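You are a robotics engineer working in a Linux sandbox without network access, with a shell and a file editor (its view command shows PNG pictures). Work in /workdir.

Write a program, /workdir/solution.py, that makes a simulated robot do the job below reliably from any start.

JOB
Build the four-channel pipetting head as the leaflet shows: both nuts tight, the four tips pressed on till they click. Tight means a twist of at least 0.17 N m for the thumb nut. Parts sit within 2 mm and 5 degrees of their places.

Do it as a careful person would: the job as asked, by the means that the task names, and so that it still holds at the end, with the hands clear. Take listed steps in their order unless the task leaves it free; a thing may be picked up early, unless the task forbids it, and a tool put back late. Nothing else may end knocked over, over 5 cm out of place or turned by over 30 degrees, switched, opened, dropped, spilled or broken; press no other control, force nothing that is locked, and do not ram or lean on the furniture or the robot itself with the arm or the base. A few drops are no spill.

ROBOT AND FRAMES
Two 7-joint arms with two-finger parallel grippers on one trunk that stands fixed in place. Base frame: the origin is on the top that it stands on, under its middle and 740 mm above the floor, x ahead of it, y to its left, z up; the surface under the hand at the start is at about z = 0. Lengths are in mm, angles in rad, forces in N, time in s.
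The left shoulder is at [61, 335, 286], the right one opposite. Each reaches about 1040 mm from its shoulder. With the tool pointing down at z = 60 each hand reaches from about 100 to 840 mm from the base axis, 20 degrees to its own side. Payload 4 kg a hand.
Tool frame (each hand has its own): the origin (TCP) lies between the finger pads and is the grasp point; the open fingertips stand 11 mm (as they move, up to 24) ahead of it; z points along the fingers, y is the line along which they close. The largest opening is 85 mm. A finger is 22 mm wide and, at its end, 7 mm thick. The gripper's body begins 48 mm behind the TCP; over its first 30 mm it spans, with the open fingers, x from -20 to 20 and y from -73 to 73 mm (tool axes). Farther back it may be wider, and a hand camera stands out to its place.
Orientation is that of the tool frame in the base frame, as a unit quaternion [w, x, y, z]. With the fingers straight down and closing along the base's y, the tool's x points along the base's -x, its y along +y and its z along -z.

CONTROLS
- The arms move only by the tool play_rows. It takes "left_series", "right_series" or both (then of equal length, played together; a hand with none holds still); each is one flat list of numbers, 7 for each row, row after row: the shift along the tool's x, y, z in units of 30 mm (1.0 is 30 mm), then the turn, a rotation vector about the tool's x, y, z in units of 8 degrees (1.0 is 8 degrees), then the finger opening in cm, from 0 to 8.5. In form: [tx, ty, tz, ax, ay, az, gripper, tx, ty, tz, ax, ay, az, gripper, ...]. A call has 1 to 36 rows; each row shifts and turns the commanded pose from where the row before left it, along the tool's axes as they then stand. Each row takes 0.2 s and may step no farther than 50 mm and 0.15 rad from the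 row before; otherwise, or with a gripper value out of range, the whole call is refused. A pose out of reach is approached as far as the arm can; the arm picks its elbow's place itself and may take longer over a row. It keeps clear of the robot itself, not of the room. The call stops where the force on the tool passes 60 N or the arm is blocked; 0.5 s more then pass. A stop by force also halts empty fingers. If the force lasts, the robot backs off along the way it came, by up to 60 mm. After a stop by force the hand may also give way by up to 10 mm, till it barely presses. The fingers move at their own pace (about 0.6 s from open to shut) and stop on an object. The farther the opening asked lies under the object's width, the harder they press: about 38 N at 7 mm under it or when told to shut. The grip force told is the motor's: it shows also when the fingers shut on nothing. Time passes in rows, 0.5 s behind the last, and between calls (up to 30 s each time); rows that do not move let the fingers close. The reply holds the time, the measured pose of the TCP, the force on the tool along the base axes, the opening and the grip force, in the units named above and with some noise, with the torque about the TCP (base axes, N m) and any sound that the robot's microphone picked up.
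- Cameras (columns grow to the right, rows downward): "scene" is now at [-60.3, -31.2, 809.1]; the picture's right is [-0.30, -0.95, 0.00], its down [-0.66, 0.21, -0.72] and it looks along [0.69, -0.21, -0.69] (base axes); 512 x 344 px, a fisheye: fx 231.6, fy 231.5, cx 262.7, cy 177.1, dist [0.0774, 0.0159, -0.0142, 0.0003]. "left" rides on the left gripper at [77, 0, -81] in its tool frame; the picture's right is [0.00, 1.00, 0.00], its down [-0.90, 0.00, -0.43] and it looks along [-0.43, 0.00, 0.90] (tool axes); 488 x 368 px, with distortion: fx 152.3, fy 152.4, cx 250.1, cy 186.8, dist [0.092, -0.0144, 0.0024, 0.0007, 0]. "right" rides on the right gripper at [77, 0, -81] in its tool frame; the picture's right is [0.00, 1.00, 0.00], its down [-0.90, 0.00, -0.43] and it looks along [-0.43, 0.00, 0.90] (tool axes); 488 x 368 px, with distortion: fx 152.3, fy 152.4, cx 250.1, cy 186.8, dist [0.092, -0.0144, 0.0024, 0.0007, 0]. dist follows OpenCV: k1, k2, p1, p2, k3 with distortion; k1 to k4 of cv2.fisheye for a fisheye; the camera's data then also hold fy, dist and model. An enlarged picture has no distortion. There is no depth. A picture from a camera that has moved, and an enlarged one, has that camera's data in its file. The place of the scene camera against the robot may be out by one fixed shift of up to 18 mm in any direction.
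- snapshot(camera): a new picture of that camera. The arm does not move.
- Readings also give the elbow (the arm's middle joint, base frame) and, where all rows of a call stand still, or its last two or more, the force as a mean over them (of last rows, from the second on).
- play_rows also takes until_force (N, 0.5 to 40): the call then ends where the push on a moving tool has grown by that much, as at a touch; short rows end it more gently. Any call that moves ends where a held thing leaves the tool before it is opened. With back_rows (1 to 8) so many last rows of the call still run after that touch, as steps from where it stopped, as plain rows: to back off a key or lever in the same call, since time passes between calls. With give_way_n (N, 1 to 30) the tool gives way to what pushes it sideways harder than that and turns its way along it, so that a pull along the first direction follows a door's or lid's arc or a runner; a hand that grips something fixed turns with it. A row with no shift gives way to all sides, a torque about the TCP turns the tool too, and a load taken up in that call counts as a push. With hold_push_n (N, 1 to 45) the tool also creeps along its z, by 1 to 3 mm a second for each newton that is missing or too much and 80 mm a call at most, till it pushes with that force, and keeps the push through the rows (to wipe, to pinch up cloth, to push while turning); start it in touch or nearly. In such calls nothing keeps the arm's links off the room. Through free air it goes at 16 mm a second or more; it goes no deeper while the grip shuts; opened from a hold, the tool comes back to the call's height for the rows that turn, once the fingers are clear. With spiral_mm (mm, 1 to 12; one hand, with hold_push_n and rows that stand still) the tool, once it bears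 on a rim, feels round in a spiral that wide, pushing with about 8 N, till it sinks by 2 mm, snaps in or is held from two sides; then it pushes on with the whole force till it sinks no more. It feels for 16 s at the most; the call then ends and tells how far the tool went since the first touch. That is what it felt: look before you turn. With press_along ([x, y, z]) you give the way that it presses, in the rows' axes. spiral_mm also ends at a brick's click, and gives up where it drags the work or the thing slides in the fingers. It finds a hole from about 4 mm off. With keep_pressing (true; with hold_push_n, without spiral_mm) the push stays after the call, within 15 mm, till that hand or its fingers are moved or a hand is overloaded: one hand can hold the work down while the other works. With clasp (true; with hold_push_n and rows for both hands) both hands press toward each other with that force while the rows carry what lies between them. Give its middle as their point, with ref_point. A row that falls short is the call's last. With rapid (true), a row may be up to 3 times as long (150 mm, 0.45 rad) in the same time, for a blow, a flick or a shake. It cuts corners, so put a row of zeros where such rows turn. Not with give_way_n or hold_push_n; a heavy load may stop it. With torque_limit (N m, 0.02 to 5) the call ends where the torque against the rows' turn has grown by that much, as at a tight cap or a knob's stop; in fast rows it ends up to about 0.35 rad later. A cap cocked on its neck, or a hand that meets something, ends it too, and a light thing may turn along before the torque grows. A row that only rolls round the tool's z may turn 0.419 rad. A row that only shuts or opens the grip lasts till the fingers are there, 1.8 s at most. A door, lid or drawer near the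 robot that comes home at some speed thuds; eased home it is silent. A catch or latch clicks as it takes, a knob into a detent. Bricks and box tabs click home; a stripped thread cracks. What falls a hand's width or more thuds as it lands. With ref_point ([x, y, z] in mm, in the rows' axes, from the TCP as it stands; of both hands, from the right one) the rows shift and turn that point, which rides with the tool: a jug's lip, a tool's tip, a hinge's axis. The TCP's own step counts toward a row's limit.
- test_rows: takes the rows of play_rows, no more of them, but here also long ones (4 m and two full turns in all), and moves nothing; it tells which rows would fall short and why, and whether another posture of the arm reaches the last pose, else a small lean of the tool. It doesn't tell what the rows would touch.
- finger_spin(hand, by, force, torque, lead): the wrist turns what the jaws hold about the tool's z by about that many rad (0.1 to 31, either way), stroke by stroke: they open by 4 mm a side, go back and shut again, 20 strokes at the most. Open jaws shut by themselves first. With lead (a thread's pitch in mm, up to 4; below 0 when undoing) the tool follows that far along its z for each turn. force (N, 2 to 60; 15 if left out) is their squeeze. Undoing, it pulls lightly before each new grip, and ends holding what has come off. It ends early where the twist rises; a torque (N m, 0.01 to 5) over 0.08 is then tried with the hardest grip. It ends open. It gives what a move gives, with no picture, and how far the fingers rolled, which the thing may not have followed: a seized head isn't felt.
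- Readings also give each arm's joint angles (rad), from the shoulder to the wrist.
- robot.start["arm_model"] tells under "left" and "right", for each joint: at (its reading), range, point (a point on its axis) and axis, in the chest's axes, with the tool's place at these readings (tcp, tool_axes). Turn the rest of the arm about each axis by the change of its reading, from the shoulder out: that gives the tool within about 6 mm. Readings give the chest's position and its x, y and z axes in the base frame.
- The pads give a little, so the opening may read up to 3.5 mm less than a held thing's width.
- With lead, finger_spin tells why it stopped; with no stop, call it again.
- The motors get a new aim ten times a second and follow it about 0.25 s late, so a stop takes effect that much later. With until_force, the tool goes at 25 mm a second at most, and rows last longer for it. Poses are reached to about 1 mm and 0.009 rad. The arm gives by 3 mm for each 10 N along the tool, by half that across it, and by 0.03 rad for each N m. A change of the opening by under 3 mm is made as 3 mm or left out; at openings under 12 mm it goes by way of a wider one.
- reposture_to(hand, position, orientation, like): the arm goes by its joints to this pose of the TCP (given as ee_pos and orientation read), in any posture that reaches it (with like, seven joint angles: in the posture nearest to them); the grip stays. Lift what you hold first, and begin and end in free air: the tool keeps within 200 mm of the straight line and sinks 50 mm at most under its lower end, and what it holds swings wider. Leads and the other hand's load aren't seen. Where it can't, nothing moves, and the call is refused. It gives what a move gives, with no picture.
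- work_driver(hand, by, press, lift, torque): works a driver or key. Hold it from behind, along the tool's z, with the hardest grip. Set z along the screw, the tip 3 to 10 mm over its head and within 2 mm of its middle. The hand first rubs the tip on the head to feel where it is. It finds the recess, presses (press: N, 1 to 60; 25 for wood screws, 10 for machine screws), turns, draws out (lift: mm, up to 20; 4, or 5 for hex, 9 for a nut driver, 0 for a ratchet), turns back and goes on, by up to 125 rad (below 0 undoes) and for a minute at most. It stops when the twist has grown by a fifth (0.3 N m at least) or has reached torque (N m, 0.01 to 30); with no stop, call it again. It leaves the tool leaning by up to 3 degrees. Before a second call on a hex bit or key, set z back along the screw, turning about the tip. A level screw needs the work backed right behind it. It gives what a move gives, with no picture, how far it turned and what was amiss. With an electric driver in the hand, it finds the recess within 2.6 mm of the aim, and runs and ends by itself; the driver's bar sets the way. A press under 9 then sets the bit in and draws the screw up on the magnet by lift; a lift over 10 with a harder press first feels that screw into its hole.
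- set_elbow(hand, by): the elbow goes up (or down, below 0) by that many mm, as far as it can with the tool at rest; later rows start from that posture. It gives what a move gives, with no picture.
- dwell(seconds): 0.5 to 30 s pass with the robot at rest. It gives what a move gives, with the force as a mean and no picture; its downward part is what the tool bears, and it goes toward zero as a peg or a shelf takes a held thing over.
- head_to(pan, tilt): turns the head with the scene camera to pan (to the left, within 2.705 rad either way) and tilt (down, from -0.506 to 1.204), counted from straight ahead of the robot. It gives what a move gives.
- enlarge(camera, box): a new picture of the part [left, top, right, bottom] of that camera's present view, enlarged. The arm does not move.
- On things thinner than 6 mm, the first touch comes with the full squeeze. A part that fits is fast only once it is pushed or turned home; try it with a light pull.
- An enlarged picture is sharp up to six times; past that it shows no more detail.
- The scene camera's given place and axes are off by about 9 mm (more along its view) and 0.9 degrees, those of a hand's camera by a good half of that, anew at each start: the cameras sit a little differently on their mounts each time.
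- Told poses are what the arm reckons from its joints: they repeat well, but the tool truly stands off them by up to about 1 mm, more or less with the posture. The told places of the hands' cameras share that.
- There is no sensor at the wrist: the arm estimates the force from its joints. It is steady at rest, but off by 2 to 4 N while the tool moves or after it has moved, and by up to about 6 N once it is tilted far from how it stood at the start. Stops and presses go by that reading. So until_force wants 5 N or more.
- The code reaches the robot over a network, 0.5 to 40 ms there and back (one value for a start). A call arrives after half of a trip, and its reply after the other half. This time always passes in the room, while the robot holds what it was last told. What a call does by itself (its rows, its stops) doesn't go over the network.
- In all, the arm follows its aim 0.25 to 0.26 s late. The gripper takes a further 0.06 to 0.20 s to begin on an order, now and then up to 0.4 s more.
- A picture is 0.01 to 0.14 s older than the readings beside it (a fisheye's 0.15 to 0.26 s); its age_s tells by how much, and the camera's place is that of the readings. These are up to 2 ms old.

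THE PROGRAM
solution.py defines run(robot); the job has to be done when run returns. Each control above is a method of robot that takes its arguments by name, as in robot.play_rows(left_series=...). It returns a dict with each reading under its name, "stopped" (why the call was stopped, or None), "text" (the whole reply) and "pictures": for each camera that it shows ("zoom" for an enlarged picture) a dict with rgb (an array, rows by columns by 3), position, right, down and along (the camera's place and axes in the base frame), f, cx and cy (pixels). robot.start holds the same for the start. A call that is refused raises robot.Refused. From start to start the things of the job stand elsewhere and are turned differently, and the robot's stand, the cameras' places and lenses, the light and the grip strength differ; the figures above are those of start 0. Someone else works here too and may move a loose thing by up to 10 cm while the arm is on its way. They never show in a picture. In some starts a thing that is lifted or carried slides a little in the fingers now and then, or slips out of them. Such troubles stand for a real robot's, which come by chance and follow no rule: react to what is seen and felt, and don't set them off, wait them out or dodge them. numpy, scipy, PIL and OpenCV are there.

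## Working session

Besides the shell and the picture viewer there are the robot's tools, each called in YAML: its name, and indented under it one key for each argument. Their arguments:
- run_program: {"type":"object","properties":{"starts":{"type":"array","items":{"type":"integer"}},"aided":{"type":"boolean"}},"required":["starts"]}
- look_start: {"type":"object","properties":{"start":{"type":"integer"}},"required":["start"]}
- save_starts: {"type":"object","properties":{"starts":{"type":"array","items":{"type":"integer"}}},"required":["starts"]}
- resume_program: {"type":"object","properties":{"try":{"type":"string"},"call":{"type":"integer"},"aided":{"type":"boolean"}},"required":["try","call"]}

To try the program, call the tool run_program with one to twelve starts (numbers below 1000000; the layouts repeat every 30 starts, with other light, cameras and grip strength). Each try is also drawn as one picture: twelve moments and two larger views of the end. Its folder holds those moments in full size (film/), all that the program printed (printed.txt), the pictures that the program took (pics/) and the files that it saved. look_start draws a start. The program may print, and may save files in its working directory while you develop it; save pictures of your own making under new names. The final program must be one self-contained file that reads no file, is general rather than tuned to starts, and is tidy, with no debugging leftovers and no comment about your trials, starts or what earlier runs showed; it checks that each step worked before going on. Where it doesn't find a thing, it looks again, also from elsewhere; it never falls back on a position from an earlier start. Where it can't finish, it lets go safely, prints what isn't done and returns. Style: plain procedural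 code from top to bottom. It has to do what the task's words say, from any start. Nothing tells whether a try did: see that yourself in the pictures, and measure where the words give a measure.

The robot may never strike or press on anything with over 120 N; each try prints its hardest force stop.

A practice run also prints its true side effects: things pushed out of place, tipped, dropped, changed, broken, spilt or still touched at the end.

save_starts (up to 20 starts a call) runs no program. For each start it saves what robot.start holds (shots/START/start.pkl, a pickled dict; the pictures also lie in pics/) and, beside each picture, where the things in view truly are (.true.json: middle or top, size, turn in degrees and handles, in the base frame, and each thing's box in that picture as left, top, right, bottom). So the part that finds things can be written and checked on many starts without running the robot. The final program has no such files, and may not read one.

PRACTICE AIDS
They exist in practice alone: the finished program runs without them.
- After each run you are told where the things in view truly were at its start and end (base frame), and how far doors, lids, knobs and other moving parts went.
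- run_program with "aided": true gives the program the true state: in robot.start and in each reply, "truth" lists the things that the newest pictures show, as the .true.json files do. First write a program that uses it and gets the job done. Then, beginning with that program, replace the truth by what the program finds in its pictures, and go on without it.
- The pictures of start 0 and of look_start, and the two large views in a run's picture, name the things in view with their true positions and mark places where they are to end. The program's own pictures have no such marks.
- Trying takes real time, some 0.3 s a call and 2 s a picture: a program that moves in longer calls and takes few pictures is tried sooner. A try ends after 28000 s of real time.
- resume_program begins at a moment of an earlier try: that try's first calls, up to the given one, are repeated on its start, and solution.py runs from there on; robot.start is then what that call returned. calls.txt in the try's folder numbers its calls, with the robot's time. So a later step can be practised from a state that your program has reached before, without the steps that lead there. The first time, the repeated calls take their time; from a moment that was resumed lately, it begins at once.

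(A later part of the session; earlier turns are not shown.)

```bash
cd /workdir && cat src/f_handle.py
```

```text
# ---------------------------------------------------------------- handling the parts

def span_of(kind):
    """The width of a picture that shows a part and a little around it."""
    return 250 if kind in PLATE_HOLES else 55 + height_of(kind)


def locate(job, views, thing):
    """The pose of a thing as two near pictures show it, as (score, pose)."""
    kind, near = thing.kind, views[-1]
    if kind in PLATE_HOLES:
        poses, reach = [thing.pose @ spin(yaw) for yaw in np.arange(-0.09, 0.1, 0.03)], 14
    else:
        poses, reach = [resting(job, near, kind, pose) for pose in attitudes(kind, middle_of(kind, thing.pose))], 12
    found = []
    for _, pose in search(job, [near], kind, [thing.pose], reach)[:1] + search(job, [near], kind, poses, reach, 4):
        pose = fit(job, [near], kind, pose, SLIDE_AND_TURN, (8, 4))[1]
        ray = unit(middle_of(kind, pose) - camera_pose(job, near)[:3, 3])
        pose = search(job, views[:1], kind, [pose], 14, axes=[ray])[0][1]
        found.append(fit(job, views, kind, pose, ANY_WAY, (8, 5, 3, 2, 2)))
    score, pose = best_of(found)
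    pose = right_way_up(kind, pose)
    lowest, support = lowest_point(kind, pose), support_under(job, pose[:3, 3])
    stored = ON_STAND if kind in PLATE_HOLES else IN_RACK.get(kind, 0) * (support > 0)
    floor = min(support, stored, key=lambda height: abs(height - lowest))
    if tilt_of(pose) < 0.3 and abs(floor - lowest) < 9:
        yaw = heading((thing.pose if kind in PROFILE else pose)[:2, 0])
        level = resting(job, near, kind, frame(middle_of(kind, pose) - height_of(kind) / 2 * UP, yaw * UP), floor)
        level = fit(job, views, kind, level, SLIDE if kind in PROFILE else SLIDE_AND_TURN, (8, 5, 3, 2))
        if level[0] > score - 0.08:
            return level
    return score * (lowest > -4), resting(job, near, kind, pose, floor) if abs(floor - lowest) < 3.5 else pose


def examine(job, thing, hand, hover):
    """Looks at a thing from aside and from the hovering pose and notes where it is. Tells whether it was there."""
    middle, others = middle_of(thing.kind, thing.pose), [other for other in job.things if other is not thing]
    asides = np.array([hover @ frame(shift) for shift in product((-35, 0, 35), (-55, 0, 55), (-70, -35))])
    eyes = (asides @ job.mount[hand])[:, :3, 3]
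    parallax = size_of(unit(eyes - middle) - unit((hover @ job.mount[hand])[:3, 3] - middle))
    costs = hardship(hand, asides, job.opening[hand], job.things) + 8 * np.abs(parallax - 0.36) - asides[:, 2, 3] / 100
    costs += [room_at(others, np.linspace(middle, eye, 25)[2:]).min() < 7 for eye in eyes]
    go_to_easiest(job, [(cost, hand, pose) for cost, pose in zip(costs, asides)])
    views = [look_at(job, hand, middle, span_of(thing.kind) + 20)]
    travel(job, hand, hover)
    views.append(look_at(job, hand, middle, span_of(thing.kind)))
    score, pose = locate(job, views, thing)
    error = (middle_of(thing.kind, pose) - middle) * [1, 1, 0]
    as_expected = size_of(error) < 9 and abs(tilt_of(pose) - tilt_of(thing.pose)) < 0.2
    if score < (0.33 if as_expected else 0.5):
        return False
    if thing.seen_by == "scene" and as_expected:
        for other in others:
            if other.seen_by == "scene" and size_of(other.pose[:3, 3] - middle) < 130:
                other.pose = shifted(other.pose, error)
    thing.pose, thing.seen_by = pose, hand
    return True


def settled(kind, hold):
    """The hold once the pads have drawn the part into their middle plane."""
    height = np.clip(apply(inverse(hold), 12 * UP)[2], *GRIP[kind][1:3])
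    return hold_at(kind, lean_of(hold), apply(hold, height * UP)[::2], height)


def is_gripping(job, hand, kind):
    return -4 < job.reading[hand + "_opening"] - GRIP[kind][0] < 2.5


def picture_of_held(job):
    """A picture of the held part, with the camera's place in the tool frame. The part slides up and down in it."""
    held = job.held
    view = look_at(job, held.hand, middle_of(held.kind, measured(job, held.hand) @ held.hold), span_of(held.kind))
    view.told, view.stress = inverse(measured(job, held.hand)) @ view.told, 3.0
    return view


def slid_hold(job, views, knocked):
    """The hold that the pictures show, if it is clearly another than the one noted; else None. A part that has
    only been carried can have slid downward; one that has knocked against something can also have turned."""
    kind, hold = job.held.kind, job.held.hold
    x, y, z = np.eye(3)
    down = unit(-measured(job, job.held.hand)[2, :3] * [1, 0, 1])
    noted = search(job, views, kind, [hold], 0.9, axes=[x, y])[0][0]
    if knocked:
        poses = [frame(14 * z, lean * y) @ frame(-14 * z) @ hold for lean in np.arange(-0.6, 0.61, 0.05)]
        rough, free = search(job, views, kind, poses, 16, 6, axes=[z], pitch=0.7), twists([x, 0.5 * y, 3 * z], [0.1 * y])
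    else:
        rough = search(job, views, kind, [shifted(hold, 8 * down)], 8, 3, axes=[down], pitch=0.5)
        free = twists([0.1 * x, 0.3 * y, 3 * down])
    score, seen = best_of(fit(job, views, kind, pose, free) for _, pose in rough)
    return settled(kind, seen) if score > max(0.3, 1.25 * noted) else None


def check_hold(job, knocked):
    """Checks that the part is still in the fingers and follows it if it has slid, once a second picture against
    another background agrees. Tells whether it has slid."""
    held = job.held
    if not is_gripping(job, held.hand, held.kind):
        raise Trouble(f"the {NAME[held.kind]} has slipped out")
    views, here = [picture_of_held(job)], job.aim[held.hand]
    if slid_hold(job, views, knocked) is None:
        return False
    go_to_easiest(job, [(0, held.hand, shifted(here @ frame((0, aside, 0)), 30 * UP)) for aside in (40, -40, 0)])
    hold = slid_hold(job, views + [picture_of_held(job)], knocked)
    travel(job, held.hand, here)
    if hold is not None:
        held.hold = hold
    return hold is not None


def withdraw(job, hand, kind):
    """Opens the fingers and draws them back."""
    set_fingers(job, hand, GRIP[kind][0] + SPARE)
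    job.held = None
    move(job, hand, swing(hand, job.aim[hand], job.aim[hand] @ frame(-HOVER * UP), 14.0), 3)


def grasp(job, thing, hand, pose):
    """Grips a thing at this pose of the tool and lifts it."""
    kind = thing.kind
    travel(job, hand, pose @ frame(-HOVER * UP), 0)
    arrived = feel_toward(job, hand, pose, 9, 4.0) < 3
    if arrived:
        set_fingers(job, hand, GRIP[kind][0] - 7)
    lose(job, thing)
    if not arrived or not is_gripping(job, hand, kind):
        job.barred[hand].append(pose)
        withdraw(job, hand, kind)
        raise Trouble(f"the fingers did not get round the {NAME[kind]}")
    job.held = SimpleNamespace(kind=kind, hand=hand, hold=settled(kind, inverse(measured(job, hand)) @ thing.pose))
    move(job, hand, swing(hand, job.aim[hand], shifted(job.aim[hand], 25 * UP), 8.0))


def pick_up(job, things, seat):
    """Takes up the handiest of the things and gives the plan that it was gripped for; None if none can be gripped."""
    looked = None
    for _ in range(14):
        plans = []
        for thing in sorted(things, key=lambda thing: (thing is not looked, tilt_of(thing.pose) > 0.1)):
            plans += filter(None, [best_plan(job, thing, seat)])
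            if plans and (plans[-1].cost < 3.5 or thing is looked):
                break
        if not plans:
            return None
        plan = min(plans, key=lambda plan: plan.cost)
        thing, hand, hover = plan.thing, plan.hand, plan.grasp @ frame(-HOVER * UP)
        job.opening[hand] = GRIP[thing.kind][0] + SPARE
        if not route(job, hand, hover, plan.grasp):
            job.barred[hand].append(plan.grasp)
        elif looked is thing and thing.seen_by == hand and size_of(hover[:3, 3] - job.aim[hand][:3, 3]) < 40:
            grasp(job, thing, hand, plan.grasp)
            return plan
        elif examine(job, thing, hand, hover):
            looked = thing
        else:
            lose(job, thing)
            raise Trouble(f"the {NAME[thing.kind]} is not where it was")
    return None


def carry_over(job, goals, height, knocked=False):
    """Carries the held part to this height over the easiest of the goals, and gives the pose it is to have there."""
    held = job.held
    for _ in range(3):
        choices = tool_poses(job, held.hand, held.kind, held.hold, goals, job.things)[:24:3]
        pose = next((pose for _, pose in choices if route(job, held.hand, shifted(pose, height * UP), pose)), None)
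        if pose is None:
            break
        goal = pose @ held.hold
        travel(job, held.hand, shifted(pose, height * UP))
        if not check_hold(job, knocked) or abs(lean_of(held.hold) - lean_of(inverse(pose) @ goal)) < 0.1:
            return goal
    raise Trouble(f"the {NAME[held.kind]} cannot be put there as it is held")


def set_down(job, goals):
    """Puts the held part down at one of the goals on the table."""
    held = job.held
    goal = carry_over(job, goals, 25)
    move(job, held.hand, steps(job.aim[held.hand], shifted(goal, 12 * UP) @ inverse(held.hold), 6.0))
    feel_toward(job, held.hand, shifted(goal, -0.7 * UP) @ inverse(held.hold), 8, 2.0)
    pose = right_way_up(held.kind, measured(job, held.hand) @ held.hold)
    if held.kind in FALLS_BACK and tilt_of(pose) < 0.8:
        pose = frame(pose[:3, 3])
    thing = add_thing(job, held.kind, shifted(pose, -lowest_point(held.kind, pose) * UP), held.hand)
    withdraw(job, held.hand, held.kind)
    if score_at(job, held.hand, held.kind, thing.pose, 5) < 0.3:
        lose(job, thing)


def foot_height(job):
    return (measured(job, job.held.hand) @ job.held.hold)[2, 3]


def slide_in(job, seat):
    """Lowers the held part into its place; where it is stopped, it tries a little to each side in turn."""
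    held = job.held
    hand, kind = held.hand, held.kind
    clear, above = height_of("base") + 12 - SEAT[kind], MOUTH[kind] + 10 - SEAT[kind]
    depth = SEAT[kind] + FIRST_TOUCH.get(kind, 0)
    step = 1.1 if kind == "piston" else 1.6
    offsets = [(0, 0), (0, 0)] + [(ring * step, turn * np.pi / 3 + ring / 2) for ring in (1, 2) for turn in range(6)]
    for count, (radius, angle) in enumerate(offsets):
        if count % 3 == 1 or count == 0:
            goal = carry_over(job, [(0, seat)], clear, count > 0)
        pose = shifted(goal, radius * np.array([np.cos(angle), np.sin(angle), 0])) @ inverse(held.hold)
        move(job, hand, swing(hand, job.aim[hand], shifted(pose, above * UP), 20.0), 2)
        feel_toward(job, hand, shifted(pose, (FIRST_TOUCH.get(kind, 0) - 2.5) * UP), 9)
        if not is_gripping(job, hand, kind):
            raise Trouble(f"the {NAME[kind]} has slipped out")
        if foot_height(job) < depth + min(8, 0.6 * (MOUTH[kind] - depth)):
            return
        move(job, hand, steps(job.aim[hand], shifted(job.aim[hand], (MOUTH[kind] + 10 - foot_height(job)) * UP), 6.0))
    raise Trouble(f"the {NAME[kind]} does not go in")


def press_till_click(job):
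    hand = job.held.hand
    for force in (22, 32, 40):
        if "snap" not in job.reading["text"]:
            feel_toward(job, hand, shifted(job.aim[hand], -14 * UP), force, 1.5)
    if "snap" not in job.reading["text"] and not 0 < SEAT["tip"] + 1.2 - foot_height(job) < 3:
        raise Trouble("the tip does not click")


def score_at(job, hand, kind, pose, reach):
    """How well a hand's camera shows a part within reach of a pose."""
    view = look_at(job, hand, middle_of(kind, pose), span_of(kind))
    return fit(job, [view], kind, search(job, [view], kind, [pose], reach)[0][1], twists(0.5 * np.eye(3)))[0]


def mount(job, place):
    """Puts the held part in its place, lets go of it and checks that it stays."""
    hand, kind = job.held.hand, job.held.kind
    seat = seat_of(job.base[hand], kind, place)
    slide_in(job, seat)
    if kind == "tip":
        press_till_click(job)
    thing = add_thing(job, kind, shifted(seat, FIRST_TOUCH["nut"] * UP * (kind == "nut")))
    withdraw(job, hand, kind)
    if score_at(job, hand, kind, thing.pose, 1.5) < 0.17:
        travel(job, hand, shifted(job.aim[hand], 50 * UP) @ spin(-np.copysign(1.2, roll_of(hand, job.aim[hand]))))
        if score_at(job, hand, kind, thing.pose, 1.5) < 0.17:
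            lose(job, thing)
            raise Trouble(f"the {NAME[kind]} is not in its place")


def spin_nut(job, hand, angle, torque):
    """Turns the nut between the fingers by up to this angle. Tells whether the twist has risen to the torque."""
    job.reading = job.robot.finger_spin(hand=hand, by=angle, force=15, torque=torque, lead=THREAD_PITCH)
    job.aim[hand] = measured(job, hand)
    return "rose to the torque" in job.reading["text"]


def tighten(job, nut, place):
    """Runs a nut down its stud till the twist has risen, gives it a last hard turn and checks that it has come down."""
    for torque in (NUT_TORQUE, NUT_TORQUE, 0.18):
        starts = {hand: tool_pose(hand, apply(job.base[hand], (place, 0, nut.pose[2, 3] + 28)), 0) for hand in HANDS}
        job.opening = dict.fromkeys(HANDS, GRIP["nut"][0] + SPARE)
        hand = go_to_easiest(job, [(strain(hand, pose) + size_of(pose[:3, 3] - job.aim[hand][:3, 3]) / 1500, hand,
                                    shifted(pose, 30 * UP)) for hand, pose in starts.items()], 0)
        feel_toward(job, hand, starts[hand], 9)
        tight = any(spin_nut(job, hand, 16, torque) for _ in range(4))
        if tight:
            spin_nut(job, hand, 0.6, LAST_TORQUE)
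        withdraw(job, hand, "nut")
        roll = -SIDE[hand] * job.reading[hand + "_joint angles"][6]
        move(job, hand, [job.aim[hand] @ spin(share * roll) for share in np.linspace(0, 1, 3 + int(abs(roll) / 0.11))], 3)
        seat = seat_of(job.base[hand], "nut", place)
        view = look_at(job, hand, middle_of("nut", seat), span_of("nut"))
        nut.pose = search(job, [view], "nut", [shifted(seat, 3 * UP)], 6, axes=[UP])[0][1]
        if tight and nut.pose[2, 3] < SEAT["nut"] + 2:
            return
    raise Trouble("the thumb nut does not come tight")


def leaning_tips(job, hand):
    """Looks at the row of tips from two sides and gives (seat, pose) for each that leans."""
    base, views, found = job.base[hand], [], []
    job.opening[hand] = 85.0
    for yaws in ((0.85, 0.85 - np.pi), (-0.85, np.pi - 0.85)):
        poses = [base @ spin(yaw) @ frame((33, 0, 250), (np.pi, 0, 0)) for yaw in yaws]
        go_to_easiest(job, [(strain(hand, pose), hand, pose) for pose in poses])
        views.append(look_at(job, hand, apply(base, 170 * UP), 150))
    free = [[*np.cross(turn, middle_of("tip", np.eye(4))), *turn] for turn in 0.05 * np.eye(3)[:2]] + twists(1.5 * np.eye(3))
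    for seat in [seat_of(base, "tip", place) for place in CHANNELS]:
        leans = [seat @ frame(turn=(x, y, 0)) for x, y in product(np.arange(-0.12, 0.121, 0.015), repeat=2)]
        pose = fit(job, views, "tip", best_of((scores(job, views, "tip", lean, blur=2.0)[0], lean) for lean in leans)[1], free)[1]
        found += [(seat, pose)] * bool(tilt_of(pose) > MOST_TILT)
    return found


def ease_upright(job, hand, seat, pose):
    """Takes a leaning tip near its point and brings it upright in ever smaller circles, since it springs back."""
    height, others = 62.0, [thing for thing in job.things if size_of(thing.pose[:3, 3] - seat[:3, 3]) > 9]
    upright = tool_poses(job, hand, "tip", hold_at("tip", 0, (0, fingertip(0) - 2), height), [(0, seat)], others)[0][1]
    lean = height * (pose[:3, 2] - UP)
    job.opening[hand] = GRIP["tip"][0] + SPARE
    travel(job, hand, shifted(upright, lean + HOVER * UP), 0)
    if feel_toward(job, hand, shifted(upright, lean), 9, 4.0) < 3:
        set_fingers(job, hand, 0.0)
        turns = heading(lean) + np.linspace(0, 6 * np.pi, 32)
        radii = np.linspace(6, 0, 32)
        play(job, hand, [shifted(upright, (r * np.cos(turn), r * np.sin(turn), 0)) for r, turn in zip(radii, turns)], 2)
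    withdraw(job, hand, "tip")


def line_up_the_tips(job):
    """A tip stays as it clicked, so each is measured, and set straight if it leans."""
    hand = min(HANDS, key=lambda hand: strain(hand, tool_pose(hand, apply(job.base[hand], 250 * UP), 0)) + is_parked(job, hand) / 2)
    for _ in range(3):
        leaning = leaning_tips(job, hand)
        if not leaning:
            return
        for seat, pose in leaning:
            ease_upright(job, hand, seat, pose)
    if leaning_tips(job, hand):
        raise Trouble("a tip still leans a little")
```

```bash
cd /workdir && cat src/g_run.py src/d_survey.py
```

```text
# ---------------------------------------------------------------- the job

def begin(robot):
    job = SimpleNamespace(robot=robot, reading=robot.start, things=[], held=None, lost_at=None, base={}, parking={}, ready={},
                          table_colour={}, opening=dict.fromkeys(HANDS, 30.0), lens=dict(robot.start["pictures"]),
                          barred={hand: [] for hand in HANDS}, raised_at=None,
                          correction={camera: np.eye(4) for camera in (*HANDS, "scene")})
    job.aim = {hand: measured(job, hand) for hand in HANDS}
    job.mount = {hand: inverse(job.aim[hand]) @ told_pose(job.lens[hand]) for hand in HANDS}
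    add_thing(job, "table", np.eye(4))
    add_thing(job, "robot", np.eye(4))
    return job


def fit_camera(job, views, base):
    """Fits the place of a hand's camera to its pictures of the head's foot, and gives (score, pose of the foot).
    Each picture is first matched by itself; the differences between them tell roughly where the camera sits."""
    hand = views[0].camera
    poses = [frame((*base[:2, 3], z), (0, 0, heading(base[:2, 0]) + yaw)) for yaw in (-0.03, 0, 0.03) for z in (-12, 0, 12)]
    seen = [best_of(fit(job, [view], "base", pose, SLIDE_AND_TURN + twists([15 * UP]), (8, 5, 3, 2))
                    for _, pose in search(job, [view], "base", poses, 56, 5))[1] for view in views[:3]]
    slopes = np.vstack([np.column_stack([np.eye(3)[:, :2], -camera_pose(job, view)[:3, :3]]) for view in views[:3]])
    x, y, *shift = np.linalg.lstsq(slopes, np.concatenate([pose[:3, 3] for pose in seen]), rcond=None)[0]
    job.correction[hand] = job.correction[hand] @ frame(shift)
    pose = frame((x, y, 0), (0, 0, heading(sum(seen)[:2, 0])))
    return fit(job, views, "base", pose, SLIDE_AND_TURN, (9, 7, 5, 3, 2, 2), calibrate=True)


def calibrate(job, hand):
    """Takes pictures of the head's foot from three sides and two heights, to learn where it and the camera are."""
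    base = things_of(job, "base")[0].pose
    for turn in (0, 0.3, -0.3):
        views = []
        for roll, height in ((-2.05, 260), (0, 260), (2.05, 260), (2.05, 135), (0, 135), (-2.05, 135)):
            travel(job, hand, tool_pose(hand, (*base[:2, 3], height), roll + turn))
            views.append(look_at(job, hand, base[:3, 3], 310 if height > 200 else 260))
        note_table_colour(job, views[:3])
        job.correction[hand] = np.eye(4)
        score, job.base[hand] = fit_camera(job, views, base)
        if score > 0.53:
            return
    raise Trouble(f"the {hand} camera does not show the head's foot")


def find_the_head(job):
    """Finds the head's foot and what stands round the table, and brings all three cameras to agree on it."""
    raise_the_arms(job)
    job.reading = job.robot.head_to(pan=0.0, tilt=1.1)
    job.lens["scene"] = job.robot.snapshot(camera="scene")["pictures"]["scene"]
    view = overview(job)
    note_table_colour(job, [view])
    score, pose = find_flat(job, view, "base", (350, 0), 380, 0, SLIDE_AND_TURN + twists([15 * UP]))
    if score < 0.45:
        raise Trouble("the head's foot is not to be seen")
    job.correction["scene"] = inverse(view.told) @ shifted(view.told, -pose[2, 3] * UP)
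    base = add_thing(job, "base", shifted(pose, -pose[2, 3] * UP) @ spin(np.pi * (pose[:3, 1] @ pose[:3, 3] < 0)))
    find_surroundings(job, view)
    for hand in HANDS:
        calibrate(job, hand)
    error = blend(*job.base.values(), 0.5) @ inverse(base.pose)
    job.correction["scene"] = inverse(view.told) @ error @ camera_pose(job, view)
    for thing in job.things[2:]:
        thing.pose = error @ thing.pose


def update(job, view):
    """Strikes off the loose things that a picture should show and does not, and looks in it for all that are missing."""
    hide_known(job, view, [thing for thing in job.things if not thing.seen_by])
    for thing in [thing for thing in job.things if thing.seen_by and thing.kind != "stand"]:
        shown = sample(job, view, "open", 1.0, apply(thing.pose, rim_of(thing.solids[0], 1.2))).mean() > 0.95
        if shown and search(job, [view], thing.kind, [thing.pose], 9)[0][0] < 0.25:
            lose(job, thing)
    find_missing(job, view)


def survey(job):
    """Looks for what is missing: where it was last, then with the scene camera, then everywhere with the hands."""
    base = things_of(job, "base")[0].pose
    centre = base[:3, 3] if job.lost_at is None else job.lost_at * [1, 1, 0]
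    if job.lost_at is not None:
        with suppress(Trouble):
            update(job, look_from_above(job, centre, 330))
    if missing(job):
        view = overview(job)
        update(job, view)
        points = list(apply(base, [(x, y, 0) for x in range(-440, 441, 220) for y in (-280, -90, 100, 290)]))
        around = 70 * np.array(list(product((-1, 0, 1), (-1, 0, 1), (0,))))
        points.sort(key=lambda point: size_of(point - centre) + 500 * sample(job, view, "open", 3.0, point + around).mean())
        for point in points:
            if missing(job):
                with suppress(Trouble):
                    update(job, look_from_above(job, point, 330))
    job.lost_at = None


def free_the_hands(job):
    """After trouble: puts down what a hand still holds, or notes where it was lost."""
    held = job.held
    if held:
        play(job, held.hand, [], 5)
        job.lost_at = measured(job, held.hand)[:3, 3]
        if not is_gripping(job, held.hand, held.kind):
            job.held = None
            return
        spots = free_spots(job, job.things)
        lying = lying_goals(job, held.kind, spots, job.things) if abs(lean_of(held.hold)) > MOST_LEAN else []
        try:
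            set_down(job, standing_goals(held.kind, spots) + [(cost + 10, pose) for cost, pose in lying])
        except Trouble:
            park(job, held.hand)
            raise


def make_room(job, thing):
    """Sets aside the part that stands nearest to one that cannot be gripped."""
    others = [other for other in job.things if other.seen_by and other.kind in PLACES and other is not thing]
    middle = middle_of(thing.kind, thing.pose)
    for other in sorted(others, key=lambda other: size_of(other.pose[:3, 3] - middle))[:3]:
        plan = size_of(other.pose[:3, 3] - middle) < 120 and pick_up(job, [other], None)
        if plan:
            set_down(job, plan.goals)
            return
    raise Trouble(f"the {NAME[thing.kind]} cannot be gripped")


def fit_part(job, kind, place):
    """Sees a part into its place, trying again after whatever goes wrong."""
    seat = seat_of(things_of(job, "base")[0].pose, kind, place)
    job.barred = {hand: [] for hand in HANDS}
    for _ in range(12):
        try:
            free_the_hands(job)
            if missing(job) and (job.lost_at is not None or not loose(job, kind)):
                survey(job)
            if not loose(job, kind):
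                break
            plan = pick_up(job, loose(job, kind), seat)
            if plan is None and loose(job, kind)[0].seen_by == "scene":
                lose(job, loose(job, kind)[0])
            elif plan is None:
                make_room(job, loose(job, kind)[0])
            elif plan.direct:
                mount(job, place)
                return
            else:
                set_down(job, plan.goals)
        except (Trouble, job.robot.Refused) as trouble:
            print(f"Trying again: {trouble}.")
    raise Trouble(f"a {NAME[kind]} could not be {'fitted' if loose(job, kind) else 'found'}")


def clear_the_hands(job):
    """Puts down what is still held, if need be straight under the hand, and parks both arms."""
    errors = (Trouble, job.robot.Refused)
    with suppress(*errors):
        free_the_hands(job)
    if job.held:
        with suppress(*errors):
            feel_toward(job, job.held.hand, shifted(job.aim[job.held.hand], -foot_height(job) * UP), 9)
            withdraw(job, job.held.hand, job.held.kind)
    for hand in job.parking:
        with suppress(*errors):
            park(job, hand)


def run(robot):
    job = begin(robot)
    steps_left = [(kind, place) for kind, places in PLACES.items() for place in places]
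    try:
        find_the_head(job)
        survey(job)
        while steps_left:
            kind, place = steps_left[0]
            fit_part(job, kind, place)
            if kind == "nut":
                tighten(job, job.things[-1], place)
            if (kind, place) == ("tip", CHANNELS[-1]):
                line_up_the_tips(job)
            steps_left.pop(0)
        print("The pipetting head is built.")
    except (Trouble, robot.Refused) as trouble:
        print(f"Stopped: {trouble}. Not done:", ", ".join(NAME[kind] for kind, _ in steps_left))
    clear_the_hands(job)
# ---------------------------------------------------------------- finding the things

def find_flat(job, view, kind, centre, reach, height=0.0, free=SLIDE_AND_TURN):
    """The best match of a flat thing, turned any way, as (score, pose)."""
    poses = [frame((centre[0], centre[1], height), (0, 0, yaw)) for yaw in np.arange(0, np.pi, 0.07)]
    rough = search(job, [view], kind, poses, reach, 20, pitch=7.0)
    near = [search(job, [view], kind, [pose @ spin(yaw) for yaw in (-0.03, 0, 0.03)], 9, pitch=1.5)[0] for _, pose in rough]
    return best_of(fit(job, [view], kind, pose, free) for _, pose in best_first(near)[:4])


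def hide_known(job, view, things):
    for thing in things + [link for hand in HANDS if hand != view.camera for link in arm_links(job, hand)]:
        hide(job, view, thing)


def find_surroundings(job, view):
    """Notes the leaflet behind the head and the walls round the table."""
    base = things_of(job, "base")[0].pose
    hide_known(job, view, job.things)
    poses = [base @ frame((0, 220, 4), (0, 0, yaw)) @ frame(turn=(np.pi / 3, 0, 0)) for yaw in np.arange(-0.3, 0.31, 0.03)]
    score, pose = best_of(fit(job, [view], "leaflet", pose, SLIDE_AND_TURN, (9, 6, 4, 2))
                          for _, pose in search(job, [view], "leaflet", poses, 220, 4, pitch=6.0))
    if score < 0.2:
        raise Trouble("the leaflet is not to be seen")
    hide(job, view, add_thing(job, "leaflet", pose))
    for turn in (0, np.pi / 2, -np.pi / 2):
        poses = [base @ spin(turn + yaw) @ frame((0, 560, 0)) for yaw in np.arange(-0.12, 0.121, 0.01)]
        pose = search(job, [view], "wall", poses, 200, axes=[poses[12][:3, 1]], pitch=4.0)[0][1]
        face = apply(pose, body_points("wall"))
        if sample(job, view, "wall", 3.0, face).sum() > 0.5 * sample(job, view, "open", 3.0, face).sum() + 1:
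            hide(job, view, add_thing(job, "wall", pose))


def attitudes(kind, middle):
    """The ways in which a round part may rest, all with their middle at one point."""
    squat = height_of(kind) < 20
    turns = [(0, 0)] + [(np.pi, 0)] * (kind == "nut")
    turns += [(np.pi / 2, yaw) for yaw in np.arange(0, np.pi if kind == "ring" else 2 * np.pi, np.pi / (6 if squat else 14))]
    turns += [(tilt, yaw) for tilt in (0.5, 1.0) * squat for yaw in np.arange(0, 2 * np.pi, np.pi / 4)]
    return [frame(middle, (0, 0, yaw)) @ frame(turn=(0, tilt, 0)) @ frame(-height_of(kind) / 2 * UP) for tilt, yaw in turns]


def support_under(job, point):
    """The height of the highest flat support at a point."""
    return max(top for thing in job.things if thing.kind in SUPPORTS for x, y, length, width, _, _, top in thing.solids
               if np.all(np.abs(apply(inverse(thing.pose), point)[:2] - [x, y]) < [length, width]))


def resting(job, view, kind, pose, floor=None):
    """The pose moved along the line of sight till the part rests on what is under it."""
    middle = middle_of(kind, pose)
    lowest = lowest_point(kind, pose)
    pixel = project(job, view, middle)
    if floor is None:
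        floor = support_under(job, point_seen(job, view, pixel, middle[2] - lowest + 4))
    return shifted(pose, point_seen(job, view, pixel, middle[2] - lowest + floor) - middle)


def corners_in(job, view):
    """The pixels at which edges of several directions meet: those of small things, rather than of long sides."""
    blur = 3.0 / pixel_size(job, view, point_seen(job, view, np.array(view.hidden.shape[::-1]) / 2, 0))
    edges = picture_map(job, view, "edges", 1.0)
    mixed = cv2.GaussianBlur(size_of(edges), (0, 0), blur) - size_of(cv2.GaussianBlur(edges, (0, 0), blur))
    peaks = (mixed == cv2.dilate(mixed, np.ones((int(8 * blur),) * 2, np.uint8))) & (mixed > np.median(mixed) + 0.07)
    return np.argwhere(peaks)[np.argsort(-mixed[peaks])[:120], ::-1]


def round_candidates(job, view, kind, pixels):
    """Likely poses of a round part around the pixels, as (score, pose)."""
    found, reach = [], 8 + height_of(kind) / 2.5
    for pixel in pixels:
        middle = point_seen(job, view, pixel, 10)
        if sample(job, view, kind, 3.0, middle + 5 * np.array(list(product((-1, 0, 1), (-1, 0, 1), (0,))))).max() > 0.5:
            poses = [resting(job, view, kind, pose, 0) for pose in attitudes(kind, middle)]
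            rough = search(job, [view], kind, poses[1:], reach, 2)
            fits = [fit(job, [view], kind, resting(job, view, kind, pose), SLIDE_AND_TURN if tilt_of(pose) > 0.1 else SLIDE)
                    for _, pose in rough + search(job, [view], kind, poses[:1], reach)]
            found.append(best_of((score - 0.04 * (tilt_of(pose) > 0.1), pose) for score, pose in fits))
    return found


def missing(job):
    counts = {"rack": 2, **{kind: len(places) for kind, places in PLACES.items()}}
    return [kind for kind, count in counts.items() if len(things_of(job, kind)) < count]


def is_free(job, kind, pose):
    """Whether a thing could be there: over the table and not within something else."""
    over_table = np.all(np.abs(apply(inverse(things_of(job, "base")[0].pose), pose[:3, 3])[:2]) < TABLE_REACH)
    others = [thing for thing in job.things if thing.kind != "rack" or kind not in IN_RACK]
    return over_table and gaps(others, pose[None], part_balls(kind, np.eye(4)) * [1, 1, 1, 0]).min() > -2.5


def take_best(job, view, candidates, least):
    """Notes the best of the (score, kind, pose), as far as things are missing and nothing else explains them."""
    for score, kind, pose in best_first(candidates):
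        if kind in missing(job) and min(score, scores(job, [view], kind, pose)[0]) > least and is_free(job, kind, pose):
            hide(job, view, add_thing(job, kind, pose, view.camera))


def find_missing(job, view):
    """Looks in a picture for all the things that are not accounted for."""
    hide_known(job, view, job.things)
    centre = point_seen(job, view, np.array(view.hidden.shape[::-1]) / 2, 0)
    reach = 520 if view.camera == "scene" else 130
    for kind in [kind for kind in PLATE_HOLES if kind in missing(job)]:
        score, pose = find_flat(job, view, kind, centre, reach, ON_STAND)
        take_best(job, view, [(score, kind, pose)], 0.4)
    plates = things_of(job, "guide") + things_of(job, "clamp")
    if len(plates) == 2 and not things_of(job, "stand") and size_of(plates[0].pose[:3, 3] - plates[1].pose[:3, 3]) < 70:
        add_thing(job, "stand", shifted(plates[0].pose, (plates[1].pose - plates[0].pose)[:3, 3] / 2 - ON_STAND * UP), view.camera)
    base = things_of(job, "base")[0].pose
    for around in apply(base, [(-280, 0, 0), (280, 0, 0)]) if view.camera == "scene" else [centre]:
        if "rack" in missing(job):
            score, pose = find_flat(job, view, "rack", around, min(reach, 240))
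            take_best(job, view, [(score, "rack", pose)], 0.42)
    stored = [(kind, rack.pose @ frame((x, y, foot))) for kind, foot in IN_RACK.items() if kind in missing(job)
              for rack in things_of(job, "rack") for x, y in RACK_PLACES]
    take_best(job, view, [(score, kind, pose) for kind, place in stored
                          for score, pose in search(job, [view], kind, [place], 2.5)], 0.3)
    for kinds in (("ring", "nut", "tip"), ("cylinder", "piston")):
        pixels = corners_in(job, view)
        take_best(job, view, [(score, kind, pose) for kind in kinds if kind in missing(job)
                              for score, pose in round_candidates(job, view, kind, pixels)], 0.45)
```

```bash
cd /workdir && cat src/c_vision.py
```

```text
# ---------------------------------------------------------------- pictures

def make_view(rgb, camera, told, f, centre):
    """A pinhole picture; told is the camera's pose as the robot reckons it, stress the extra weight of level edges."""
    light = cv2.GaussianBlur(np.log(np.arange(12, 268, dtype=np.float32))[rgb], (0, 0), 0.8)
    return SimpleNamespace(rgb=rgb, light=light, camera=camera, told=told, f=f, centre=np.array(centre, float),
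                           hidden=np.zeros(rgb.shape[:2], np.uint8), maps={}, masked={}, stress=0.0)


def told_pose(picture):
    pose = np.eye(4)
    pose[:3] = np.transpose([picture[key] for key in ("right", "down", "along", "position")])
    return frame(pose[:3, 3], turn_of(pose))


def camera_pose(job, view):
    return view.told @ job.correction[view.camera]


def project(job, view, points):
    local = apply(inverse(camera_pose(job, view)), points)
    return local[..., :2] / np.maximum(local[..., 2:], 1.0) * view.f + view.centre


def point_seen(job, view, pixel, height):
    """The point at this height that a pixel shows."""
    camera = camera_pose(job, view)
    ray = camera[:3, :3] @ [*(pixel - view.centre), view.f]
    return camera[:3, 3] + ray * (height - camera[2, 3]) / ray[2]


def pixel_size(job, view, point):
    return max(apply(inverse(camera_pose(job, view)), point)[2], 20.0) / view.f


def lens_matrix(f, fy, centre):
    return np.array([[f, 0, centre[0]], [0, fy, centre[1]], [0, 0, 1]])


def look_at(job, camera, point, width):
    """An enlarged picture, about so many mm wide around the point."""
    lens = job.lens[camera]
    eye = told_pose(lens) if camera == "scene" else measured(job, camera) @ job.mount[camera] @ job.correction[camera]
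    local = np.maximum(apply(inverse(eye), point), [-np.inf, -np.inf, 20.0])
    model = cv2.fisheye if lens.get("model") == "fisheye" else cv2
    pixel = model.projectPoints(local.reshape(1, 1, 3), np.zeros(3), np.zeros(3),
                                lens_matrix(lens["f"], lens.get("fy", lens["f"]), (lens["cx"], lens["cy"])),
                                np.array(lens.get("dist", [0] * 4), float))[0].ravel()
    size = np.array(lens["rgb"].shape[1::-1])
    half = np.clip(width / 2 * lens["f"] / size_of(local), size[0] / 14, size[1] / 2 - 1)
    pixel = np.clip(pixel, half, size - half)
    box = [float(edge) for edge in (*(pixel - half), *(pixel + half))]
    picture = job.robot.enlarge(camera=camera, box=box)["pictures"]["zoom"]
    told = told_pose(picture)
    if camera in HANDS:  # The hand moves by its own readings, so its camera is placed by them too.
        told[:3, 3] = job.reading[camera + "_ee_pos"] - told[:3, :3] @ inverse(job.mount[camera])[:3, 3]
    return make_view(picture["rgb"], camera, told, picture["f"], (picture["cx"], picture["cy"]))


def stitch(tiles):
    """Joins the scene camera's pictures into one that looks straight down on the table."""
    told = frame(tiles[0].told[:3, 3], np.pi * unit(np.array([1.0, -1.0, 0.0])))
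    scale, size = 0.75, (1840, 1200)
    f, centre = told[2, 3] / scale, (np.array([690, 820]) - told[1::-1, 3]) / scale
    total, weight = np.zeros((*size[::-1], 3), np.float32), np.full(size[::-1], 1e-6, np.float32)
    for tile in tiles:
        warp = lens_matrix(f, f, centre) @ (inverse(told) @ tile.told)[:3, :3] @ np.linalg.inv(
            lens_matrix(tile.f, tile.f, tile.centre))
        share = cv2.warpPerspective(np.outer(*map(np.bartlett, tile.rgb.shape[:2])).astype(np.float32) ** 2, warp, size)
        total += share[..., None] * cv2.warpPerspective(tile.rgb, warp, size, None, cv2.INTER_CUBIC, cv2.BORDER_REPLICATE)
        weight += share
    return make_view((total / weight[..., None]).round().astype(np.uint8), "scene", told, f, centre)


def overview(job):
    for hand in HANDS:
        park(job, hand)
    return stitch([look_at(job, "scene", (x, y, 0), 370) for x in (50, 350, 650) for y in (-560, -290, 0, 290, 560)])


def note_table_colour(job, views):
    """The table fills most of these pictures, and is lighter than most of what else they show."""
    colours = np.vstack([view.light[::4, ::4].reshape(-1, 3) for view in views])
    ranked = colours[np.argsort(colours.sum(axis=1))]
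    job.table_colour[views[0].camera] = np.median(ranked[int(0.45 * len(ranked)):int(0.85 * len(ranked))], axis=0)


def hide(job, view, thing):
    """Takes a known thing out of the picture. What lies flat stays in it, since parts may stand on it, and so
    does the leaflet's lower end, since they may show against it."""
    for solid in [(0, 175, 212, 125, 0, -120, 0)] if thing.kind == "leaflet" else thing.solids:
        points = np.linspace(*np.split(apply(thing.pose, rim_of(solid)), 2), 12).reshape(-1, 3)
        points = points[apply(inverse(camera_pose(job, view)), points)[:, 2] > 30]
        if len(points) and (thing.kind not in SUPPORTS or solid[6] > 30):
            hull = cv2.convexHull(project(job, view, points).astype(np.int32))
            cv2.fillConvexPoly(view.hidden, hull, 1)
            cv2.polylines(view.hidden, [hull], True, 1, 5)
    view.masked = {}


# ---------------------------------------------------------------- outlines
# An outline is an array of rows (point, tangent, shade). Shade 1 means that the picture is darker to the tangent's
# left, seen from above; 0 that either side may be.

def circle(centre, radius, gap, shade=0):
    count = max(4, int(2 * np.pi * radius / gap))
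    angle = np.arange(count) * 2 * np.pi / count
    cos, sin, zero = np.cos(angle), np.sin(angle), np.zeros(count)
    return np.column_stack([centre + radius * np.column_stack([cos, sin, zero]), -sin, cos, zero, zero + shade])


def segment(start, end, gap, shade=0):
    start, end = np.array(start, float), np.array(end, float)
    count = max(1, int(size_of(end - start) / gap))
    points = start + (np.arange(count)[:, None] + 0.5) / count * (end - start)
    return np.column_stack([points, np.tile([*unit(end - start), shade], (count, 1))])


def slab_outline(length, width, low, high, eye, gap, shade=0):
    """The top edges of a slab and the foot of each side that faces the eye."""
    edges = []
    for x, y in ((1, 0), (0, 1), (-1, 0), (0, -1)):
        middle = np.array([x * length, y * width, 0]) / 2
        half = np.array([-y * (length - 9), x * (width - 9), 0]) / 2
        facing = (eye - middle) @ [x, y, 0] > 0
        if facing and low is not None:
            edges.append(segment(middle - half + low * UP, middle + half + low * UP, gap, shade))
        edges.append(segment(middle - half + high * UP, middle + half + high * UP, gap, 0 if facing else shade))
    return np.vstack(edges)


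@lru_cache(None)
def section_of(kind):
    """Where a round part is solid, by height and radius in tenths of a mm."""
    section = np.zeros((900, 130), np.uint8)
    cv2.fillPoly(section, [np.round(np.array(PROFILE[kind]) * 10).astype(np.int32) + [0, 10]], 1)
    section = cv2.copyMakeBorder(section, 0, 0, 2, 0, cv2.BORDER_REFLECT)
    return cv2.erode(section, np.ones((3, 3), np.uint8))[:, 2:]


def round_outline(kind, eye, gap):
    """The rims and flanks of a round part that the eye can see."""
    profile = np.array(PROFILE[kind], float)
    edges = []
    for before, here, after in zip(np.roll(profile, 1, 0), profile, np.roll(profile, -1, 0)):
        if here[0] > 0 and unit(here - before) @ unit(after - here) < 0.9:
            edges.append(circle(here[1] * UP, here[0], gap))
        wide, rise = after - here
        if rise > 2:
            cosine = (here[0] + wide / rise * (eye[2] - here[1])) / max(np.hypot(*eye[:2]), 1e-6)
            for sign in (-1, 1) * bool(abs(cosine) < 1):
                angle = heading(eye) + sign * np.arccos(cosine)
                out = np.array([np.cos(angle), np.sin(angle), 0])
                steep = size_of(unit(eye - here[1] * UP)[:2])
                edges.append(segment(here[0] * out + here[1] * UP, after[0] * out + after[1] * UP, gap / max(steep, 0.2)))
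    edges = np.vstack(edges)
    rays = edges[:, None, :3] + unit(eye - edges[:, None, :3]) * np.geomspace(0.4, 90, 36)[:, None]
    across = np.clip(np.hypot(rays[..., 0], rays[..., 1]) * 10 + 0.5, 0, 129).astype(int)
    along = np.clip(rays[..., 2] * 10 + 10.5, 0, 899).astype(int)
    return edges[~section_of(kind)[along, across].any(axis=1)]


def outline(kind, eye, gap):
    """What an eye at this place, in the thing's own frame, sees of it."""
    if kind in PROFILE:
        return round_outline(kind, eye, gap)
    if kind in PLATE_HOLES:
        channel, stud = PLATE_HOLES[kind]
        holes = [circle([x, 0, 8], stud if x in STUDS else channel, gap) for x in CHANNELS + STUDS]
        return np.vstack([slab_outline(184, 30, 0, 8, eye, 2 * gap), *holes])
    if kind == "rack":
        return slab_outline(180, 100, 0, 12, eye, 2 * gap, 1)
    if kind == "leaflet":
        corners = [(-211, 150, 0), (-211, 0, 0), (211, 0, 0), (211, 150, 0)]
        return np.vstack([segment(start, end, 2 * gap) for start, end in zip(corners, corners[1:])])
    if kind == "wall":
        return segment((-600, 0, 0), (600, 0, 0), 3 * gap)
    holes = [circle([x, 0, 30], 7.95, gap, 1) for x in CHANNELS]
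    return np.vstack([slab_outline(229.7, 79.7, 0, 6.7, eye, 2 * gap, 1), slab_outline(184, 36, None, 30, eye, 2 * gap), *holes])


def placed_outline(job, view, kind, pose, pixels=3.0):
    """The outline in the base frame, with points some pixels apart, and the unit normals in the picture."""
    eye = apply(inverse(pose), camera_pose(job, view)[:3, 3])
    edges = outline(kind, eye, max(0.5, pixels * pixel_size(job, view, pose[:3, 3])))
    cells = project(job, view, apply(pose, edges[:, :3])) // (0.8 * pixels)
    edges = edges[np.unique(cells @ [1, 1e5], return_index=True)[1]]
    points = apply(pose, edges[:, :3])
    along = unit(project(job, view, points + 0.01 * edges[:, 3:6] @ pose[:3, :3].T) - project(job, view, points))
    return points, along[:, ::-1] * [-1, 1], edges[:, 6]


@lru_cache(None)
def body_points(kind):
    """Points at which a thing shows its own colour."""
    if kind == "wall":
        return np.array([(x, 0, 40) for x in range(-600, 601, 50)])
    if kind in PROFILE:
        return np.vstack([rim_of(solid, 0.7)[::2] for solid in SOLIDS[kind][:2]])
    return rim_of(SOLIDS[kind][0], 0.85)[16:]


# ---------------------------------------------------------------- matching outlines to pictures

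def edge_map(view):
    """The edges of a picture, as (cos, sin) of twice their angle."""
    xx = yy = xy = 0
    for channel in cv2.split(view.light):
        dx, dy = cv2.Sobel(channel, -1, 1, 0, scale=1 / 8), cv2.Sobel(channel, -1, 0, 1, scale=1 / 8)
        xx, yy, xy = xx + dx * dx, yy + dy * dy, xy + dx * dy
    return np.dstack([xx - yy, 2 * xy]) / (xx + yy + 6 * np.median(xx + yy) + 0.012 ** 2)[..., None]


def tint_map(job, view, kind):
    """How well each pixel has a kind's colour, from 0 to 1."""
    mix = np.array([[1, -1, 0], [0, -1, 1], [1 / 3, 1 / 3, 1 / 3]])
    colour = cv2.split(cv2.transform(view.light, np.column_stack([mix, -mix @ job.table_colour[view.camera]])))
    within = (reduce(np.minimum, (np.minimum(value - low, high - value) for value, (low, high) in zip(colour, ranges)))
              for ranges in TINT[kind])
    return reduce(np.maximum, within).clip(-0.04, 0.04) / 0.08 + 0.5


def picture_map(job, view, name, blur):
    """The "edges" of a picture, its "open" parts or those with a kind's colour, without what is hidden."""
    if name not in view.maps:
        whole = edge_map(view) if name == "edges" else view.hidden * 0 + 1 if name == "open" else tint_map(job, view, name)
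        view.maps[name] = whole.astype(np.float16)
    if (name, blur) not in view.masked:
        shown = view.maps[name].astype(np.float32)
        shown[view.hidden > 0] = 0
        shown = cv2.GaussianBlur(shown, (0, 0), blur)
        shown[[0, -1]] = shown[:, [0, -1]] = 0
        view.masked = {**dict(list(view.masked.items())[-11:]), (name, blur): shown}
    return view.masked[name, blur]


def sample(job, view, name, blur, points):
    shown = picture_map(job, view, name, blur)
    pixels = np.rint(project(job, view, points)).astype(int)
    return shown[pixels[..., 1].clip(0, shown.shape[0] - 1), pixels[..., 0].clip(0, shown.shape[1] - 1)]


def scores(job, views, kind, pose, shifts=np.zeros((1, 3)), blur=1.0):
    """How well the pictures show the thing, by its edges and its colour, from 0 to 1, for each shift of the pose."""
    total = 0.0
    for view in views:
        points, normals, _ = placed_outline(job, view, kind, pose, 1.5 + 1.5 * blur)
        double = np.column_stack([normals[:, 0] ** 2 - normals[:, 1] ** 2, 2 * normals[:, 0] * normals[:, 1]])
        weights = 1 + view.stress * normals[:, 1:] ** 2
        edges = np.einsum("spk,pk->s", sample(job, view, "edges", blur, points + shifts[:, None]), double * weights / weights.sum())
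        tint = sample(job, view, kind, blur, apply(pose, body_points(kind)) + shifts[:, None]).mean(axis=1)
        shown = np.maximum(sample(job, view, "open", blur, points[::3] + shifts[:, None]).mean(axis=1), 0.7)
        total += edges / shown * (0.3 + 0.7 * np.minimum(1.3 * tint / shown, 1))
    return total / len(views)


def search(job, views, kind, poses, reach, count=1, axes=((1, 0, 0), (0, 1, 0)), pitch=None):
    """The best few of the poses, each shifted within reach along the axes, as (score, pose)."""
    size = min(pixel_size(job, view, poses[0][:3, 3]) for view in views)
    pitch = pitch or max(size, reach / 14)
    marks = np.arange(-np.ceil(reach / pitch), np.ceil(reach / pitch) + 1) * pitch
    shifts = np.array(list(product(marks, repeat=len(axes)))) @ np.array(axes, float)
    shifts = shifts[size_of(shifts) <= reach + pitch / 2]
    found, blur = [], float(max(1, round(0.6 * pitch / size)))
    for pose in poses:
        merit = np.concatenate([scores(job, views, kind, pose, shifts[first:first + 3000], blur)
                                for first in range(0, len(shifts), 3000)])
        for _ in range(min(count, 3)):
            found.append((float(merit.max()), shifted(pose, shifts[merit.argmax()])))
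            merit[size_of(shifts - shifts[merit.argmax()]) < 4 * pitch] = 0
    return best_first(found)[:count]


def nearest_edges(view, pixels, normals, shade, reach):
    """How far along each normal the picture's edge lies, in pixels, and how much that is to be trusted."""
    marks = np.arange(-reach - 1, reach + 1.01, 0.5)
    strip = 0
    for aside in (-1.5, 0, 1.5):
        spots = (pixels + aside * normals[:, ::-1] * [1, -1])[:, None] + marks[:, None] * normals[:, None]
        strip = strip + cv2.remap(view.light, spots.astype(np.float32), None, cv2.INTER_CUBIC, None, cv2.BORDER_REPLICATE) / 3
    change = strip[:, 2:] - strip[:, :-2]
    strength = np.where(shade[:, None] * change.sum(axis=2) < 0, 0, size_of(change))
    left, middle, right = strength[:, :-2], strength[:, 1:-1], strength[:, 2:]
    merit = np.where((middle > left) & (middle >= right), np.sqrt(middle) * np.exp(-0.85 * (marks[2:-2] / reach) ** 2), 0)
    pick = np.arange(len(pixels)), merit.argmax(axis=1)
    offset = marks[2:-2][pick[1]] + (left - right)[pick] / np.minimum((left - 2 * middle + right)[pick], -1e-9) / 4
    inside = np.all((pixels > 3) & (pixels < np.array(view.hidden.shape[::-1]) - 4), axis=1)
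    inside[inside] = view.hidden[tuple(pixels[inside].astype(int).T[::-1])] == 0
    trust = inside * (merit[pick] > 0) * (middle[pick] > 0.02) * np.minimum(middle[pick] / 0.08, 1)
    return np.where(trust > 0, offset, 0), trust


def fit(job, views, kind, pose, free, reaches=(5, 3, 2, 2), calibrate=False):
    """Fits the pose to the pictures' edges and gives (score, pose). free lists the twists (shift, turn about the
    thing's middle) allowed, each as long as it is likely to be. With calibrate, the camera's own place is fitted too."""
    free = np.array(free, float).reshape(-1, 6)
    mount = np.diag([8, 8, 8, 0.012, 0.012, 0.012]) if calibrate else np.zeros((0, 6))
    total = np.zeros(len(free) + len(mount))
    for reach in reaches:
        slopes, offsets, trusts = [], [], []
        pivot = middle_of(kind, pose) if kind in PLACES else pose[:3, 3]
        for view in views:
            points, normals, shade = placed_outline(job, view, kind, pose)
            pixels = project(job, view, points)
            offset, trust = nearest_edges(view, pixels, normals, shade, reach)
            camera = camera_pose(job, view)
            flows = [twist[:3] + np.cross(twist[3:], points - pivot) for twist in free]
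            flows += [-camera[:3, :3] @ twist[:3] - np.cross(camera[:3, :3] @ twist[3:], points - camera[:3, 3])
                      for twist in mount]
            slopes.append(((project(job, view, points + 1e-3 * np.array(flows)) - pixels) * normals).sum(axis=2).T / 1e-3)
            offsets.append(offset)
            trusts.append(trust)
        slope, offset, trust = np.vstack(slopes), np.concatenate(offsets), np.concatenate(trusts)
        change = np.zeros(len(total))
        for _ in range(8):
            weight = trust / (1 + ((offset - slope @ change) / max(0.6, reach / 4)) ** 2)
            change = np.linalg.solve(slope.T @ (slope * weight[:, None]) + 4 * np.eye(len(total)),
                                     slope.T @ (weight * offset) - 4 * total)
        total += change
        twist = change[:len(free)] @ free
        pose = frame(pivot + twist[:3], twist[3:]) @ shifted(pose, -pivot)
        if calibrate:
            twist = change[len(free):] @ mount
            job.correction[views[0].camera] = job.correction[views[0].camera] @ frame(twist[:3], twist[3:])
    return float(scores(job, views, kind, pose)[0]), pose


def twists(shifts=(), turns=()):
    return [[*shift, 0, 0, 0] for shift in shifts] + [[0, 0, 0, *turn] for turn in turns]


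SLIDE = twists([(5, 0, 0), (0, 5, 0)])
SLIDE_AND_TURN = SLIDE + twists(turns=[(0, 0, 0.1)])
ANY_WAY = twists(5 * np.eye(3), 0.2 * np.eye(3))


def best_first(entries):
    return sorted(entries, key=lambda entry: -entry[0])


def best_of(entries):
    return max(entries, key=lambda entry: entry[0], default=(0.0, None))
```

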